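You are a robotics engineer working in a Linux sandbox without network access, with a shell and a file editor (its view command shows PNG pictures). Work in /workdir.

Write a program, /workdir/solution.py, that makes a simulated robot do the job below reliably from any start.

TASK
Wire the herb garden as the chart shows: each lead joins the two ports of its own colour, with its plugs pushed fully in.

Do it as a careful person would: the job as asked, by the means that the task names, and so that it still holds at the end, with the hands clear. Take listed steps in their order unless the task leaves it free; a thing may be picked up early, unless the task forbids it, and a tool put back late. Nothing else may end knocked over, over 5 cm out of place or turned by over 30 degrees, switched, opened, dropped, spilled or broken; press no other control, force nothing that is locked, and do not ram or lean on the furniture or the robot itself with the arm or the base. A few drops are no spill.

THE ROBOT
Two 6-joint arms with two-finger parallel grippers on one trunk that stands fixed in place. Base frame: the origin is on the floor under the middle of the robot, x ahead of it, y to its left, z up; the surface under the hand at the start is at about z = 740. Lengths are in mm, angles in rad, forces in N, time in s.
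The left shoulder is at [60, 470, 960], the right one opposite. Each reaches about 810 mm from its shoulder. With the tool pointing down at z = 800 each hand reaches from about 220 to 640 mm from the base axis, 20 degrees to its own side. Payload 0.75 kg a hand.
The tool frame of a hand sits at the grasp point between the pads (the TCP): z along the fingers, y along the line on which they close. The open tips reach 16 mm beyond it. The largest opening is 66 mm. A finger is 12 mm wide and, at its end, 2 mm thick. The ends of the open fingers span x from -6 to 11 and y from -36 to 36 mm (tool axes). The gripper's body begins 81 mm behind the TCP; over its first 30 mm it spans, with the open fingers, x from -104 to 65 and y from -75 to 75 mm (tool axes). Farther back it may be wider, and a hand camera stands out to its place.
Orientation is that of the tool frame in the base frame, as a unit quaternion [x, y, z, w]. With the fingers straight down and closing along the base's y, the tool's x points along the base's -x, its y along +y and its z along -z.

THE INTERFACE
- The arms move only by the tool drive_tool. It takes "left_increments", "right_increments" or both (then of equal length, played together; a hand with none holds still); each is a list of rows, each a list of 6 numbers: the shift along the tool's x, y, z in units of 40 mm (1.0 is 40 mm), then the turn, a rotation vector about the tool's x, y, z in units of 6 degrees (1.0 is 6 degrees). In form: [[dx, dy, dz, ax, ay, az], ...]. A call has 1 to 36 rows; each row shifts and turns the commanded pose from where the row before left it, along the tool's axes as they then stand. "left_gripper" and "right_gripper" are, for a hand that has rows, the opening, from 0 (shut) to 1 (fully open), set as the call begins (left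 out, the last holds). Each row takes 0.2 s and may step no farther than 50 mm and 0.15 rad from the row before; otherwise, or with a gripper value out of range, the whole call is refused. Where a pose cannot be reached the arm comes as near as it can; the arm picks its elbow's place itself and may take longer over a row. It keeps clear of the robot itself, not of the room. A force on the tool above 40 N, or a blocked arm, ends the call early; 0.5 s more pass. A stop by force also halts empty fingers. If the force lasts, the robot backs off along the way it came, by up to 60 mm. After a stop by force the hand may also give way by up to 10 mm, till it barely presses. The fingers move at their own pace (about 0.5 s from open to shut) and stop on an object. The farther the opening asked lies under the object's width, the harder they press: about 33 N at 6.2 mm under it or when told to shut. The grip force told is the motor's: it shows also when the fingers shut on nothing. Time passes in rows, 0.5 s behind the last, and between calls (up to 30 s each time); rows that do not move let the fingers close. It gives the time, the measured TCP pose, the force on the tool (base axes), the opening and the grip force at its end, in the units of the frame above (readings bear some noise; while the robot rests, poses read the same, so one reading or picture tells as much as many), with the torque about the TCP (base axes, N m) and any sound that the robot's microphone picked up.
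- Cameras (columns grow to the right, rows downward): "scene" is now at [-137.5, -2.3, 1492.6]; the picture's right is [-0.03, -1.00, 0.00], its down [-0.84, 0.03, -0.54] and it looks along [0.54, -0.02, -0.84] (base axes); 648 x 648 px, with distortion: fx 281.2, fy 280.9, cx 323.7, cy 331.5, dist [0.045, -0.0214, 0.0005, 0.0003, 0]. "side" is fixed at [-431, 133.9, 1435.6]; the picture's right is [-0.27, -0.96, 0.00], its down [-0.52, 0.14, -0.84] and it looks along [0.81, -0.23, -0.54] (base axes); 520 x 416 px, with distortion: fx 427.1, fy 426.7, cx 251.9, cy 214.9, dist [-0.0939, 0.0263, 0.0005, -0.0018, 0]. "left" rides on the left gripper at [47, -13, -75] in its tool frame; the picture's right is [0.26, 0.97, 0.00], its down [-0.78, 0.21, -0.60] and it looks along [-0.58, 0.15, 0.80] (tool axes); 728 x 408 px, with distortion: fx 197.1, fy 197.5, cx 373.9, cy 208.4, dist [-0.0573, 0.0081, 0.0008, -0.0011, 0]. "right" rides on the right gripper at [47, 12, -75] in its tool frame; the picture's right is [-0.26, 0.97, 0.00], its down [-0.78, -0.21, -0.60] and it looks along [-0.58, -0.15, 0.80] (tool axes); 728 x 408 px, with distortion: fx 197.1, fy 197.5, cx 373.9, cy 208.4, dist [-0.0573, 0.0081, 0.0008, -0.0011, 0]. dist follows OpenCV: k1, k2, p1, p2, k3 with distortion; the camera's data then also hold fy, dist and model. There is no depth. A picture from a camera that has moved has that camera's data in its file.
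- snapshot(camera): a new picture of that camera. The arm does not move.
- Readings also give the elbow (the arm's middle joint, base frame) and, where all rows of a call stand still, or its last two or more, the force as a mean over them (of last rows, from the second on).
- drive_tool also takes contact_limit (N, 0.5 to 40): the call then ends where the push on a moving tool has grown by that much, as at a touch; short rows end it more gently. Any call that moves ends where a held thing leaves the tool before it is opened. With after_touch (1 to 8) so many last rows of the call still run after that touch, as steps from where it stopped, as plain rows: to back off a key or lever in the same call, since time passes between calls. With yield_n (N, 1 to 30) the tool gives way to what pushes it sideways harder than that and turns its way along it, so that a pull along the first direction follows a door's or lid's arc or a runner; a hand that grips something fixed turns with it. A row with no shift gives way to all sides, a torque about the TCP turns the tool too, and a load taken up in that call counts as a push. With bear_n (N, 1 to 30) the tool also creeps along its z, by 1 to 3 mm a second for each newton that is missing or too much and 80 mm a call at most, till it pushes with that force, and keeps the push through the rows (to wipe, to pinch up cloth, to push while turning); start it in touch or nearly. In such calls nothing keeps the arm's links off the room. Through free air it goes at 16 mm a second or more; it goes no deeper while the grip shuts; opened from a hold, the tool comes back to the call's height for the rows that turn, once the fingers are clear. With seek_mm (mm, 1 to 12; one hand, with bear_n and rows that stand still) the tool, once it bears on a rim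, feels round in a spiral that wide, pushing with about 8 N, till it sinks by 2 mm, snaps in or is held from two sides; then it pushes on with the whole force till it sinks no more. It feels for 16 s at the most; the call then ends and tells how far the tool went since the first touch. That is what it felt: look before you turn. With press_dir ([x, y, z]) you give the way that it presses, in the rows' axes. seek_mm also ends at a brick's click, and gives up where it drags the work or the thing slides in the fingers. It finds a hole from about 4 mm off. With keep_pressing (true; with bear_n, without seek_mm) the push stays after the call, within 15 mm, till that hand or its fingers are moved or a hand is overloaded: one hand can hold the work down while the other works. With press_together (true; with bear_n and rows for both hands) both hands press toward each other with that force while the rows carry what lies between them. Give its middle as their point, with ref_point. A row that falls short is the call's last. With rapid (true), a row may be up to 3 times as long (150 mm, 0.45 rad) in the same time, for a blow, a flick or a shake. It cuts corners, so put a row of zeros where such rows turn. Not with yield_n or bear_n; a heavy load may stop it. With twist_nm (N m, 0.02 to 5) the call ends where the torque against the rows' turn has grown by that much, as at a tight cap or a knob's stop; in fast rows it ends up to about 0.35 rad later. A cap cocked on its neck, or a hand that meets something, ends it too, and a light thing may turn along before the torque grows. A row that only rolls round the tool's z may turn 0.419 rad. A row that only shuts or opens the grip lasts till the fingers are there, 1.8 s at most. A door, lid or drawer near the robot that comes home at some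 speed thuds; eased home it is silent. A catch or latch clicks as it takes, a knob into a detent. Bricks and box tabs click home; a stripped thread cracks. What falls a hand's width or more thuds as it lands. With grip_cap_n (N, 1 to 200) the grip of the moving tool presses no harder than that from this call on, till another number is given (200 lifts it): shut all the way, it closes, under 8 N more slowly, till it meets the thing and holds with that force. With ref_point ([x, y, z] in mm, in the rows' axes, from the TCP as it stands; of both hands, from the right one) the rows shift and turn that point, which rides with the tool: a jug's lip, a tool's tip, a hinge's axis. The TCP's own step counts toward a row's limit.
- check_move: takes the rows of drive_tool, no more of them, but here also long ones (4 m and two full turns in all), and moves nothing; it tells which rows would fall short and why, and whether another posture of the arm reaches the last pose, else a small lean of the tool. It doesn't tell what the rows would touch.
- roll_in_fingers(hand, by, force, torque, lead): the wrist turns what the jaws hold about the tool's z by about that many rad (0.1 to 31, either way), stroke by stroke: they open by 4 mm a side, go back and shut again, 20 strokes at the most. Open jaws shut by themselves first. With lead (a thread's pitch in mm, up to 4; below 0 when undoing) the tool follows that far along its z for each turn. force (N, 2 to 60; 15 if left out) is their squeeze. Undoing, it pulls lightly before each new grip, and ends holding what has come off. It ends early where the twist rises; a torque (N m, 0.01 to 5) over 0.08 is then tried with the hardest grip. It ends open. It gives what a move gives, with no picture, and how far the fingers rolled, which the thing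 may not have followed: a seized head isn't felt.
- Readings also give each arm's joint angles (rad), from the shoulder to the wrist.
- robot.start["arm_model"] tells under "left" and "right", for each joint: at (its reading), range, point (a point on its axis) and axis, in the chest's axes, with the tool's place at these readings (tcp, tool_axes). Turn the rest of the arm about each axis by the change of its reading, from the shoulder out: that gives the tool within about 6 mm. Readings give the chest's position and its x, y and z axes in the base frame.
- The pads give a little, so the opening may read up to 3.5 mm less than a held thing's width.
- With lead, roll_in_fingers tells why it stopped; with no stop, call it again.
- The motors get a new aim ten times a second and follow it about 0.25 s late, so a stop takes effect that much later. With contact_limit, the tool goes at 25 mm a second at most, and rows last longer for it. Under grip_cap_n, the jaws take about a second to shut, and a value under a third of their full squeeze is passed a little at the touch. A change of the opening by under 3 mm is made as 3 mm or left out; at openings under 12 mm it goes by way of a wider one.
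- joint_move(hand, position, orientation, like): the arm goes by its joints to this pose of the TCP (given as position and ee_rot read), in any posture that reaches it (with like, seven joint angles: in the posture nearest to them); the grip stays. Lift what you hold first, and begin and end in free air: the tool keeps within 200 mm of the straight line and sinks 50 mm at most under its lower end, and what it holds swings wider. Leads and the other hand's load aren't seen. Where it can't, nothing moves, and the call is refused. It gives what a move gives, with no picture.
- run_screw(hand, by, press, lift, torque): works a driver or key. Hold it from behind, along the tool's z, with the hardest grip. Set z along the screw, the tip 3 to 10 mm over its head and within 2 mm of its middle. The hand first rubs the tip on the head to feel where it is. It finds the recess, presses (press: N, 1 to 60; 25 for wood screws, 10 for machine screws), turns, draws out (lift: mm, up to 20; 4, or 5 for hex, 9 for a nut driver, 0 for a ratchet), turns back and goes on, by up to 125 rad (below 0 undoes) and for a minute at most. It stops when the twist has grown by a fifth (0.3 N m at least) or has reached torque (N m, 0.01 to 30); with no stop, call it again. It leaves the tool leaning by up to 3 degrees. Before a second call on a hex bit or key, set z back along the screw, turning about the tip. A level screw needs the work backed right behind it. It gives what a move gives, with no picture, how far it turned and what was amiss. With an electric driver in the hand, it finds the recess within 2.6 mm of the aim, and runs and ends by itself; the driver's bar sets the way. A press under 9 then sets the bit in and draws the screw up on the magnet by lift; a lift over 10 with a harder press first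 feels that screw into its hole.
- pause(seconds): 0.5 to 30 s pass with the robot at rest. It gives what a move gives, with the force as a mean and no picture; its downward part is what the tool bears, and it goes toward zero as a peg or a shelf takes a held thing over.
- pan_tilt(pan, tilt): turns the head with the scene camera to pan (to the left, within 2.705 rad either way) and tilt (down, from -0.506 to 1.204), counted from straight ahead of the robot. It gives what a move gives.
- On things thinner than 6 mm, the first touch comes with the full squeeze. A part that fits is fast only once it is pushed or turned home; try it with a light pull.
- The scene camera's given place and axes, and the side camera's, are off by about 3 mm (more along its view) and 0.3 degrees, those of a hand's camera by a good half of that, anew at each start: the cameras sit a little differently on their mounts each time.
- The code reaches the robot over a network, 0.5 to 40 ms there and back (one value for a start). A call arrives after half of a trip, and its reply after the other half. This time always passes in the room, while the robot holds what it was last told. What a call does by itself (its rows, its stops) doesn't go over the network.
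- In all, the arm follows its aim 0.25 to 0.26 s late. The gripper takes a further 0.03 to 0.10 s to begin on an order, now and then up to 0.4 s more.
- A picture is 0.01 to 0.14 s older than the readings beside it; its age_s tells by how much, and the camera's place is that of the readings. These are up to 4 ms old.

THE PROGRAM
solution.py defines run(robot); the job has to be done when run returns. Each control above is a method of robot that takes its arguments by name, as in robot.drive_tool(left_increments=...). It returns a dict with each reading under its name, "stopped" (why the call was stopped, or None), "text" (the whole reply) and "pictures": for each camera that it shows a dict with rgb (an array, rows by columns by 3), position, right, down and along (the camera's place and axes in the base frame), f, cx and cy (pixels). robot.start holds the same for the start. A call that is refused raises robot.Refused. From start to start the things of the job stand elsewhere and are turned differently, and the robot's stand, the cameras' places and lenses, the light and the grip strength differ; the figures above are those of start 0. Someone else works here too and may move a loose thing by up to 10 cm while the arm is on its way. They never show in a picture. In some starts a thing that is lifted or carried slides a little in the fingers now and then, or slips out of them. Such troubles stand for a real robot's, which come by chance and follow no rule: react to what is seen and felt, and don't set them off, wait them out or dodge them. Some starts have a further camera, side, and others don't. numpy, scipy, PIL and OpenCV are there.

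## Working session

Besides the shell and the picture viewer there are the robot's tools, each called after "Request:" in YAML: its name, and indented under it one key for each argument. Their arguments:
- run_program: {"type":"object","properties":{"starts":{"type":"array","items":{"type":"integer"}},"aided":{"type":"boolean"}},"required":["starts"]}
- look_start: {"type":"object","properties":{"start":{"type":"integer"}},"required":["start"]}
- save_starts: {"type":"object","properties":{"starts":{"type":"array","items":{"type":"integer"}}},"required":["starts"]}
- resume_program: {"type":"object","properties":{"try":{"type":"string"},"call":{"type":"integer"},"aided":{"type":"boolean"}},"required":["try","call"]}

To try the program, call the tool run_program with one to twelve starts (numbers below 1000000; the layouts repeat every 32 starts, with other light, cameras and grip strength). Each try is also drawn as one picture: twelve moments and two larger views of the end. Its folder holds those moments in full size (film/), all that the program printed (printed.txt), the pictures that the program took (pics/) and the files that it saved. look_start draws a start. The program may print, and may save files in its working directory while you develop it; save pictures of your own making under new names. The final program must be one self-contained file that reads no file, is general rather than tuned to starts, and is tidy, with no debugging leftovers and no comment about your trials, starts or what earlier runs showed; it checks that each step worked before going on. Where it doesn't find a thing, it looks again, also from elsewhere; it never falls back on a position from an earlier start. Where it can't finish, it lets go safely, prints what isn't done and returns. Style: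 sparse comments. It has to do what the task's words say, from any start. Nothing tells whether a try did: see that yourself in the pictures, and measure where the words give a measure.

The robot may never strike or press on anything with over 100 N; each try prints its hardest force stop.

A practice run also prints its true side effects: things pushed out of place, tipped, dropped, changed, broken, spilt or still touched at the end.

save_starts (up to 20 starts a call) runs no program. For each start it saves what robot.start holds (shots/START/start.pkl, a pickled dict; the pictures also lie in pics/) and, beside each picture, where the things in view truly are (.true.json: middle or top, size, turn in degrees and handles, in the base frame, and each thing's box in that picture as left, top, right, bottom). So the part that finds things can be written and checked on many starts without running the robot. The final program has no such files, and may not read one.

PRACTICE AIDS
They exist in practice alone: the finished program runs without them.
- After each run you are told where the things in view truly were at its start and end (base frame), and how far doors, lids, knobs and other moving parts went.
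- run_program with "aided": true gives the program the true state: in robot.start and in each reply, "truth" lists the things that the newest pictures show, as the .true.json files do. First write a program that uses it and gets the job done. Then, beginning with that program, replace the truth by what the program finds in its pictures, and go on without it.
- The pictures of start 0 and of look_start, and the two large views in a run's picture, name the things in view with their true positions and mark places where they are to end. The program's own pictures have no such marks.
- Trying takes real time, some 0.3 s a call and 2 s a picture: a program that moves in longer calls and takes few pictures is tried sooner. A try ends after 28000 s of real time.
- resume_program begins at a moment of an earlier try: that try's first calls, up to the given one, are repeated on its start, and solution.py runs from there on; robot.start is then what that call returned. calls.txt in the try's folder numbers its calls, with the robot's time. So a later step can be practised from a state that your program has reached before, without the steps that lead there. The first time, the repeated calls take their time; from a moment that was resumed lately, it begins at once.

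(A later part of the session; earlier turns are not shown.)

Request:
run_program:
  starts: [405,406,407,408,409,410,411,412,413,414]
  aided: false

```text
start 405: the program ran to its end; ended at 1119 s after 821 calls; force stops 10, the hardest at 47 N; side effects: none; picture: runs/033_start405/film.png
truly, at the start (base frame, mm): red lead middle [505.0, -10.0, 743.0]; red plug middle [512.0, 291.0, 747.0], turned -1.0 degrees; red plug middle [494.0, -311.0, 747.0], turned 178.0 degrees; yellow lead middle [436.0, -143.0, 744.0]; yellow plug middle [432.0, 70.0, 747.0], turned 1.0 degrees; yellow plug middle [438.0, -355.0, 747.0], turned -180.0 degrees; green lead middle [405.0, 27.0, 744.0]; green plug middle [408.0, 227.0, 747.0], turned 179.0 degrees; green plug middle [404.0, -173.0, 747.0], turned 0.0 degrees; blue lead middle [483.0, -213.0, 744.0]; blue plug middle [534.0, 70.0, 747.0], turned -13.0 degrees; blue plug middle [449.0, -497.0, 747.0], turned 174.0 degrees; orange lead middle [347.0, -209.0, 743.0]; orange plug middle [348.0, 107.0, 747.0], turned 0.0 degrees; orange plug middle [344.0, -525.0, 747.0], turned 179.0 degrees
truly, at the end (base frame, mm): red lead middle [408.0, 99.0, 757.0]; red plug middle [551.0, 250.0, 782.0], turned -90.0 degrees; red plug middle [551.0, -58.0, 782.0], turned -91.0 degrees; yellow lead middle [439.0, 51.0, 762.0]; yellow plug middle [551.0, 115.0, 782.0], turned -90.0 degrees; yellow plug middle [551.0, -16.0, 782.0], turned 91.0 degrees; green lead middle [444.0, -240.0, 762.0]; green plug middle [551.0, -184.0, 782.0], turned -88.0 degrees; green plug middle [551.0, -290.0, 782.0], turned -92.0 degrees; blue lead middle [417.0, -254.0, 759.0]; blue plug middle [551.0, -100.0, 782.0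], turned 88.0 degrees; blue plug middle [551.0, -380.0, 782.0], turned 91.0 degrees; orange lead middle [403.0, -311.0, 757.0]; orange plug middle [551.0, -142.0, 782.0], turned -75.0 degrees; orange plug middle [551.0, -480.0, 782.0], turned -87.0 degrees

start 406: the program ran to its end; ended at 1204 s after 906 calls; force stops 13, the hardest at 40 N; side effects: none; picture: runs/033_start406/film.png
truly, at the start (base frame, mm): red lead middle [475.0, -28.0, 743.0]; red plug middle [455.0, 272.0, 747.0], turned 4.0 degrees; red plug middle [494.0, -328.0, 747.0], turned -177.0 degrees; yellow lead middle [529.0, 49.0, 744.0]; yellow plug middle [528.0, 262.0, 747.0], turned 1.0 degrees; yellow plug middle [528.0, -163.0, 747.0], turned 180.0 degrees; green lead middle [406.0, 59.0, 744.0]; green plug middle [415.0, 259.0, 747.0], turned 177.0 degrees; green plug middle [399.0, -141.0, 747.0], turned -2.0 degrees; blue lead middle [387.0, -36.0, 743.0]; blue plug middle [379.0, 251.0, 747.0], turned 2.0 degrees; blue plug middle [393.0, -322.0, 747.0], turned -179.0 degrees; orange lead middle [357.0, 67.0, 743.0]; orange plug middle [375.0, 382.0, 747.0], turned -3.0 degrees; orange plug middle [336.0, -248.0, 747.0], turned 176.0 degrees
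truly, at the end (base frame, mm): red lead middle [408.0, 201.0, 756.0]; red plug middle [551.0, 350.0, 782.0], turned 90.0 degrees; red plug middle [551.0, 42.0, 782.0], turned 90.0 degrees; yellow lead middle [439.0, 151.0, 763.0]; yellow plug middle [551.0, 215.0, 782.0], turned 90.0 degrees; yellow plug middle [551.0, 84.0, 782.0], turned 90.0 degrees; green lead middle [446.0, -150.0, 762.0]; green plug middle [551.0, -84.0, 782.0], turned 88.0 degrees; green plug middle [551.0, -190.0, 782.0], turned -91.0 degrees; blue lead middle [415.0, -121.0, 757.0]; blue plug middle [551.0, 0.0, 782.0], turned -91.0 degrees; blue plug middle [551.0, -280.0, 782.0], turned -90.0 degrees; orange lead middle [403.0, -209.0, 757.0]; orange plug middle [551.0, -42.0, 782.0], turned 89.0 degrees; orange plug middle [551.0, -380.0, 782.0], turned 91.0 degrees

start 407: the program ran to its end; ended at 1150 s after 839 calls; force stops 2, the hardest at 40 N; side effects: none; picture: runs/033_start407/film.png
truly, at the start (base frame, mm): red lead middle [384.0, 1.0, 744.0]; red plug middle [332.0, 295.0, 747.0], turned 2.0 degrees; red plug middle [445.0, -293.0, 747.0], turned -169.0 degrees; yellow lead middle [392.0, -100.0, 746.0]; yellow plug middle [415.0, 112.0, 747.0], turned 179.0 degrees; yellow plug middle [355.0, -309.0, 747.0], turned -10.0 degrees; green lead middle [358.0, 18.0, 745.0]; green plug middle [393.0, 212.0, 747.0], turned -7.0 degrees; green plug middle [248.0, -133.0, 747.0], turned 120.0 degrees; blue lead middle [360.0, -153.0, 744.0]; blue plug middle [334.0, 130.0, 747.0], turned -4.0 degrees; blue plug middle [413.0, -433.0, 747.0], turned -175.0 degrees; orange lead middle [332.0, 38.0, 743.0]; orange plug middle [386.0, 349.0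, 747.0], turned -10.0 degrees; orange plug middle [281.0, -274.0, 747.0], turned 170.0 degrees
truly, at the end (base frame, mm): red lead middle [361.0, 154.0, 758.0]; red plug middle [501.0, 300.0, 782.0], turned -89.0 degrees; red plug middle [501.0, -8.0, 782.0], turned -91.0 degrees; yellow lead middle [385.0, 99.0, 769.0]; yellow plug middle [501.0, 165.0, 782.0], turned 90.0 degrees; yellow plug middle [501.0, 34.0, 782.0], turned 90.0 degrees; green lead middle [391.0, -185.0, 765.0]; green plug middle [501.0, -134.0, 782.0], turned -90.0 degrees; green plug middle [501.0, -240.0, 782.0], turned -89.0 degrees; blue lead middle [367.0, -211.0, 761.0]; blue plug middle [501.0, -50.0, 782.0], turned 89.0 degrees; blue plug middle [501.0, -330.0, 782.0], turned 90.0 degrees; orange lead middle [358.0, -270.0, 757.0]; orange plug middle [501.0, -92.0, 782.0], turned -91.0 degrees; orange plug middle [501.0, -430.0, 782.0], turned -90.0 degrees

start 408: the program ran to its end; ended at 1122 s after 810 calls; force stops 2, the hardest at 40 N; side effects: none; picture: runs/033_start408/film.png
truly, at the start (base frame, mm): red lead middle [474.0, -59.0, 743.0]; red plug middle [467.0, 242.0, 747.0], turned 2.0 degrees; red plug middle [479.0, -360.0, 747.0], turned -179.0 degrees; yellow lead middle [374.0, -86.0, 744.0]; yellow plug middle [388.0, 126.0, 747.0], turned -3.0 degrees; yellow plug middle [358.0, -298.0, 747.0], turned 175.0 degrees; green lead middle [427.0, 54.0, 745.0]; green plug middle [387.0, 250.0, 747.0], turned -166.0 degrees; green plug middle [458.0, -144.0, 747.0], turned 7.0 degrees; blue lead middle [317.0, -199.0, 743.0]; blue plug middle [311.0, 88.0, 747.0], turned 2.0 degrees; blue plug middle [322.0, -486.0, 747.0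], turned -179.0 degrees; orange lead middle [418.0, 54.0, 743.0]; orange plug middle [391.0, 368.0, 747.0], turned 5.0 degrees; orange plug middle [445.0, -261.0, 747.0], turned -176.0 degrees
truly, at the end (base frame, mm): red lead middle [358.0, 145.0, 757.0]; red plug middle [501.0, 300.0, 782.0], turned 90.0 degrees; red plug middle [501.0, -8.0, 782.0], turned 90.0 degrees; yellow lead middle [389.0, 100.0, 761.0]; yellow plug middle [501.0, 165.0, 782.0], turned -89.0 degrees; yellow plug middle [501.0, 34.0, 782.0], turned 91.0 degrees; green lead middle [393.0, -189.0, 764.0]; green plug middle [501.0, -134.0, 782.0], turned 89.0 degrees; green plug middle [501.0, -240.0, 782.0], turned -92.0 degrees; blue lead middle [362.0, -189.0, 759.0]; blue plug middle [501.0, -50.0, 782.0], turned 90.0 degrees; blue plug middle [501.0, -330.0, 782.0], turned 92.0 degrees; orange lead middle [355.0, -273.0, 756.0]; orange plug middle [501.0, -92.0, 782.0], turned 89.0 degrees; orange plug middle [501.0, -430.0, 782.0], turned 90.0 degrees

start 409: the program ran to its end; ended at 1278 s after 958 calls; force stops 5, the hardest at 40 N; side effects: none; picture: runs/033_start409/film.png
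truly, at the start (base frame, mm): red lead middle [411.0, 90.0, 743.0]; red plug middle [370.0, 388.0, 747.0], turned -174.0 degrees; red plug middle [452.0, -209.0, 747.0], turned -175.0 degrees; yellow lead middle [408.0, -184.0, 748.0]; yellow plug middle [405.0, 25.0, 747.0], turned 13.0 degrees; yellow plug middle [368.0, -391.0, 747.0], turned 170.0 degrees; green lead middle [368.0, -46.0, 745.0]; green plug middle [385.0, 152.0, 747.0], turned -177.0 degrees; green plug middle [356.0, -243.0, 747.0], turned 5.0 degrees; blue lead middle [424.0, -194.0, 743.0]; blue plug middle [456.0, 87.0, 747.0], turned -2.0 degrees; blue plug middle [379.0, -474.0, 747.0], turned 178.0 degrees; orange lead middle [376.0, -140.0, 744.0]; orange plug middle [341.0, 170.0, 747.0], turned -3.0 degrees; orange plug middle [436.0, -446.0, 747.0], turned 179.0 degrees
truly, at the end (base frame, mm): red lead middle [358.0, 140.0, 759.0]; red plug middle [501.0, 300.0, 782.0], turned -90.0 degrees; red plug middle [501.0, -8.0, 782.0], turned -90.0 degrees; yellow lead middle [389.0, 100.0, 761.0]; yellow plug middle [501.0, 165.0, 782.0], turned -89.0 degrees; yellow plug middle [501.0, 34.0, 782.0], turned 90.0 degrees; green lead middle [391.0, -184.0, 765.0]; green plug middle [501.0, -134.0, 782.0], turned -90.0 degrees; green plug middle [501.0, -240.0, 782.0], turned -89.0 degrees; blue lead middle [362.0, -194.0, 758.0]; blue plug middle [501.0, -50.0, 782.0], turned 89.0 degrees; blue plug middle [501.0, -330.0, 782.0], turned -93.0 degrees; orange lead middle [357.0, -277.0, 755.0]; orange plug middle [501.0, -92.0, 782.0], turned 89.0 degrees; orange plug middle [501.0, -430.0, 782.0], turned 90.0 degrees

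start 410: the program ran to its end; ended at 1147 s after 853 calls; force stops 3, the hardest at 40 N; side effects: none; picture: runs/033_start410/film.png
truly, at the start (base frame, mm): red lead middle [479.0, -30.0, 743.0]; red plug middle [460.0, 269.0, 747.0], turned 5.0 degrees; red plug middle [502.0, -328.0, 747.0], turned 180.0 degrees; yellow lead middle [475.0, -84.0, 744.0]; yellow plug middle [506.0, 126.0, 747.0], turned -6.0 degrees; yellow plug middle [463.0, -295.0, 747.0], turned -176.0 degrees; green lead middle [410.0, 44.0, 746.0]; green plug middle [417.0, 237.0, 747.0], turned 6.0 degrees; green plug middle [319.0, -123.0, 749.0], turned 153.0 degrees; blue lead middle [410.0, -138.0, 743.0]; blue plug middle [385.0, 145.0, 747.0], turned 3.0 degrees; blue plug middle [416.0, -423.0, 747.0], turned -177.0 degrees; orange lead middle [340.0, -88.0, 743.0]; orange plug middle [338.0, 228.0, 747.0], turned 1.0 degrees; orange plug middle [339.0, -404.0, 747.0], turned 180.0 degrees
truly, at the end (base frame, mm): red lead middle [409.0, 155.0, 756.0]; red plug middle [551.0, 300.0, 782.0], turned 89.0 degrees; red plug middle [551.0, -8.0, 782.0], turned 90.0 degrees; yellow lead middle [439.0, 101.0, 762.0]; yellow plug middle [551.0, 165.0, 782.0], turned 89.0 degrees; yellow plug middle [551.0, 34.0, 782.0], turned 91.0 degrees; green lead middle [444.0, -190.0, 763.0]; green plug middle [551.0, -134.0, 782.0], turned 89.0 degrees; green plug middle [551.0, -240.0, 782.0], turned 91.0 degrees; blue lead middle [416.0, -202.0, 757.0]; blue plug middle [551.0, -50.0, 782.0], turned 89.0 degrees; blue plug middle [551.0, -330.0, 782.0], turned -95.0 degrees; orange lead middle [403.0, -258.0, 756.0]; orange plug middle [551.0, -92.0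, 782.0], turned 90.0 degrees; orange plug middle [551.0, -430.0, 782.0], turned 93.0 degrees

start 411: the program ran to its end; ended at 1142 s after 848 calls; force stops 0; side effects: none; picture: runs/033_start411/film.png
truly, at the start (base frame, mm): red lead middle [372.0, -105.0, 744.0]; red plug middle [345.0, 193.0, 747.0], turned 9.0 degrees; red plug middle [406.0, -402.0, 747.0], turned 180.0 degrees; yellow lead middle [350.0, -187.0, 744.0]; yellow plug middle [341.0, 25.0, 747.0], turned -180.0 degrees; yellow plug middle [372.0, -398.0, 747.0], turned 6.0 degrees; green lead middle [408.0, -46.0, 744.0]; green plug middle [406.0, 154.0, 747.0], turned -180.0 degrees; green plug middle [411.0, -246.0, 747.0], turned 1.0 degrees; blue lead middle [353.0, -293.0, 743.0]; blue plug middle [406.0, -12.0, 747.0], turned -16.0 degrees; blue plug middle [309.0, -576.0, 747.0], turned 173.0 degrees; orange lead middle [273.0, -234.0, 743.0]; orange plug middle [284.0, 82.0, 747.0], turned -2.0 degrees; orange plug middle [261.0, -550.0, 747.0], turned 177.0 degrees
truly, at the end (base frame, mm): red lead middle [310.0, 57.0, 757.0]; red plug middle [451.0, 200.0, 782.0], turned -89.0 degrees; red plug middle [451.0, -108.0, 782.0], turned -91.0 degrees; yellow lead middle [338.0, 1.0, 763.0]; yellow plug middle [451.0, 65.0, 782.0], turned -90.0 degrees; yellow plug middle [451.0, -66.0, 782.0], turned -91.0 degrees; green lead middle [344.0, -293.0, 762.0]; green plug middle [451.0, -234.0, 782.0], turned 89.0 degrees; green plug middle [451.0, -340.0, 782.0], turned -92.0 degrees; blue lead middle [319.0, -309.0, 758.0]; blue plug middle [451.0, -150.0, 782.0], turned 89.0 degrees; blue plug middle [451.0, -430.0, 782.0], turned 99.0 degrees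; orange lead middle [303.0, -363.0, 757.0]; orange plug middle [451.0, -192.0, 782.0], turned -88.0 degrees; orange plug middle [451.0, -530.0, 782.0], turned -90.0 degrees

start 412: the program ran to its end; ended at 1157 s after 884 calls; force stops 0; side effects: none; picture: runs/033_start412/film.png
truly, at the start (base frame, mm): red lead middle [352.0, -128.0, 743.0]; red plug middle [401.0, 169.0, 747.0], turned -9.0 degrees; red plug middle [301.0, -425.0, 747.0], turned 170.0 degrees; yellow lead middle [415.0, -170.0, 744.0]; yellow plug middle [413.0, 43.0, 747.0], turned 1.0 degrees; yellow plug middle [415.0, -382.0, 747.0], turned 180.0 degrees; green lead middle [314.0, -98.0, 744.0]; green plug middle [337.0, 101.0, 747.0], turned 173.0 degrees; green plug middle [293.0, -296.0, 747.0], turned -6.0 degrees; blue lead middle [250.0, -264.0, 744.0]; blue plug middle [272.0, 20.0, 747.0], turned -4.0 degrees; blue plug middle [226.0, -549.0, 747.0], turned 176.0 degrees; orange lead middle [253.0, -132.0, 743.0]; orange plug middle [255.0, 184.0, 747.0], turned 0.0 degrees; orange plug middle [246.0, -447.0, 747.0], turned 176.0 degrees
truly, at the end (base frame, mm): red lead middle [308.0, 47.0, 757.0]; red plug middle [451.0, 200.0, 782.0], turned -94.0 degrees; red plug middle [451.0, -108.0, 782.0], turned -91.0 degrees; yellow lead middle [339.0, 1.0, 761.0]; yellow plug middle [451.0, 65.0, 782.0], turned -90.0 degrees; yellow plug middle [451.0, -66.0, 782.0], turned 92.0 degrees; green lead middle [344.0, -290.0, 762.0]; green plug middle [451.0, -234.0, 782.0], turned -88.0 degrees; green plug middle [451.0, -340.0, 782.0], turned 101.0 degrees; blue lead middle [317.0, -305.0, 759.0]; blue plug middle [451.0, -150.0, 782.0],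 turned -88.0 degrees; blue plug middle [451.0, -430.0, 782.0], turned 91.0 degrees; orange lead middle [303.0, -362.0, 758.0]; orange plug middle [451.0, -192.0, 782.0], turned -89.0 degrees; orange plug middle [451.0, -530.0, 782.0], turned -88.0 degrees

start 413: the program ran to its end; ended at 1347 s after 1035 calls; force stops 9, the hardest at 40 N; side effects: none; picture: runs/033_start413/film.png
truly, at the start (base frame, mm): red lead middle [490.0, 157.0, 743.0]; red plug middle [509.0, 458.0, 747.0], turned -3.0 degrees; red plug middle [470.0, -143.0, 747.0], turned 176.0 degrees; yellow lead middle [484.0, -133.0, 744.0]; yellow plug middle [463.0, 77.0, 747.0], turned 179.0 degrees; yellow plug middle [523.0, -342.0, 747.0], turned 12.0 degrees; green lead middle [426.0, 59.0, 744.0]; green plug middle [448.0, 257.0, 747.0], turned 173.0 degrees; green plug middle [407.0, -141.0, 747.0], turned -5.0 degrees; blue lead middle [383.0, -161.0, 743.0]; blue plug middle [384.0, 126.0, 747.0], turned 0.0 degrees; blue plug middle [379.0, -448.0, 747.0], turned 179.0 degrees; orange lead middle [357.0, 54.0, 743.0]; orange plug middle [364.0, 370.0, 747.0], turned -1.0 degrees; orange plug middle [349.0, -262.0, 747.0], turned 178.0 degrees
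truly, at the end (base frame, mm): red lead middle [418.0, 188.0, 760.0]; red plug middle [551.0, 350.0, 782.0], turned 89.0 degrees; red plug middle [551.0, 42.0, 782.0], turned 90.0 degrees; yellow lead middle [438.0, 151.0, 762.0]; yellow plug middle [551.0, 215.0, 782.0], turned 89.0 degrees; yellow plug middle [551.0, 84.0, 782.0], turned 90.0 degrees; green lead middle [444.0, -139.0, 762.0]; green plug middle [551.0, -84.0, 782.0], turned 89.0 degrees; green plug middle [551.0, -190.0, 782.0], turned 93.0 degrees; blue lead middle [419.0, -159.0, 759.0]; blue plug middle [551.0, 0.0, 782.0], turned 89.0 degrees; blue plug middle [551.0, -280.0, 782.0], turned -92.0 degrees; orange lead middle [403.0, -210.0, 757.0]; orange plug middle [551.0, -42.0, 782.0], turned 89.0 degrees; orange plug middle [551.0, -380.0, 782.0], turned 84.0 degrees

start 414: the program ran to its end; ended at 1155 s after 891 calls; force stops 6, the hardest at 40 N; side effects: none; picture: runs/033_start414/film.png
truly, at the start (base frame, mm): red lead middle [485.0, 7.0, 743.0]; red plug middle [480.0, 308.0, 747.0], turned 2.0 degrees; red plug middle [481.0, -294.0, 747.0], turned 176.0 degrees; yellow lead middle [499.0, -284.0, 744.0]; yellow plug middle [541.0, -76.0, 747.0], turned 165.0 degrees; yellow plug middle [474.0, -495.0, 747.0], turned -5.0 degrees; green lead middle [471.0, 7.0, 745.0]; green plug middle [412.0, 198.0, 747.0], turned -165.0 degrees; green plug middle [535.0, -183.0, 747.0], turned 7.0 degrees; blue lead middle [406.0, -276.0, 743.0]; blue plug middle [386.0, 11.0, 747.0], turned 4.0 degrees; blue plug middle [424.0, -562.0, 747.0], turned -177.0 degrees; orange lead middle [355.0, -111.0, 743.0]; orange plug middle [362.0, 205.0, 747.0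], turned -1.0 degrees; orange plug middle [345.0, -427.0, 747.0], turned 178.0 degrees
truly, at the end (base frame, mm): red lead middle [408.0, 47.0, 757.0]; red plug middle [551.0, 200.0, 782.0], turned -88.0 degrees; red plug middle [551.0, -108.0, 782.0], turned -92.0 degrees; yellow lead middle [439.0, 0.0, 760.0]; yellow plug middle [551.0, 65.0, 782.0], turned -89.0 degrees; yellow plug middle [551.0, -66.0, 782.0], turned -90.0 degrees; green lead middle [443.0, -286.0, 766.0]; green plug middle [551.0, -234.0, 782.0], turned 90.0 degrees; green plug middle [551.0, -340.0, 782.0], turned 90.0 degrees; blue lead middle [420.0, -309.0, 758.0]; blue plug middle [551.0, -150.0, 782.0], turned 89.0 degrees; blue plug middle [551.0, -430.0, 782.0], turned 93.0 degrees; orange lead middle [403.0, -357.0, 757.0]; orange plug middle [551.0, -192.0, 782.0], turned 89.0 degrees; orange plug middle [551.0, -530.0, 782.0], turned -90.0 degrees
```

```bash
cd /workdir; md5sum solution.py runs/033_*/solution.py | awk '{print $1}' | sort | uniq -c; wc -c runs/033_*/printed.txt; ls runs/033_start413/film | tail -4
```

```text
     11 532856f2e8fce7aef4452be5b1df7516
0 runs/033_start405/printed.txt
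0 runs/033_start406/printed.txt
0 runs/033_start407/printed.txt
0 runs/033_start408/printed.txt
0 runs/033_start409/printed.txt
0 runs/033_start410/printed.txt
0 runs/033_start411/printed.txt
0 runs/033_start412/printed.txt
0 runs/033_start413/printed.txt
0 runs/033_start414/printed.txt
0 total
08_1033s.png
09_1158s.png
10_1271s.png
11_1347s.png
```

View /workdir/runs/033_start413/film.png

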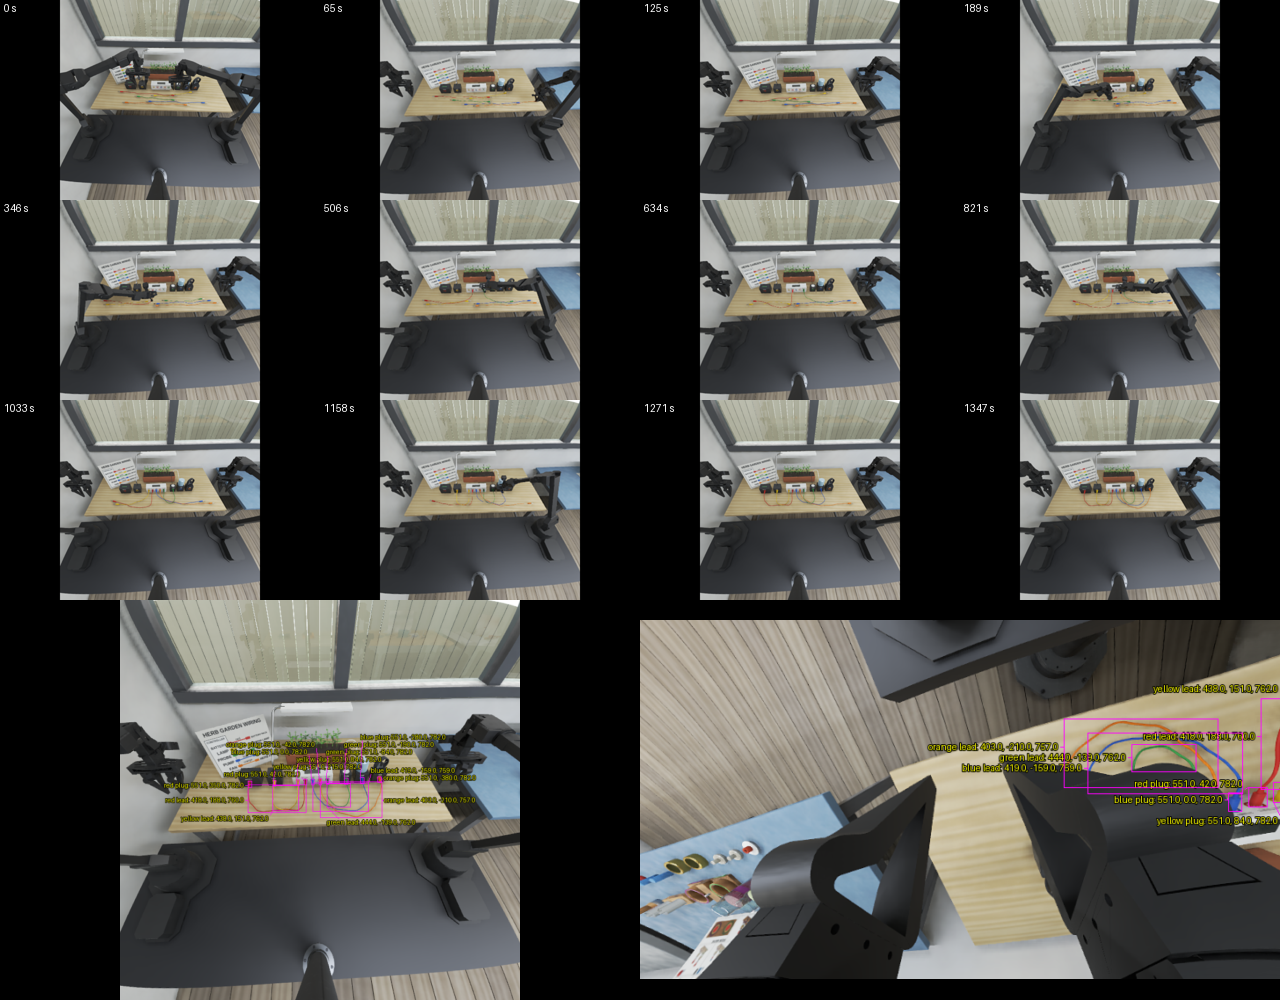

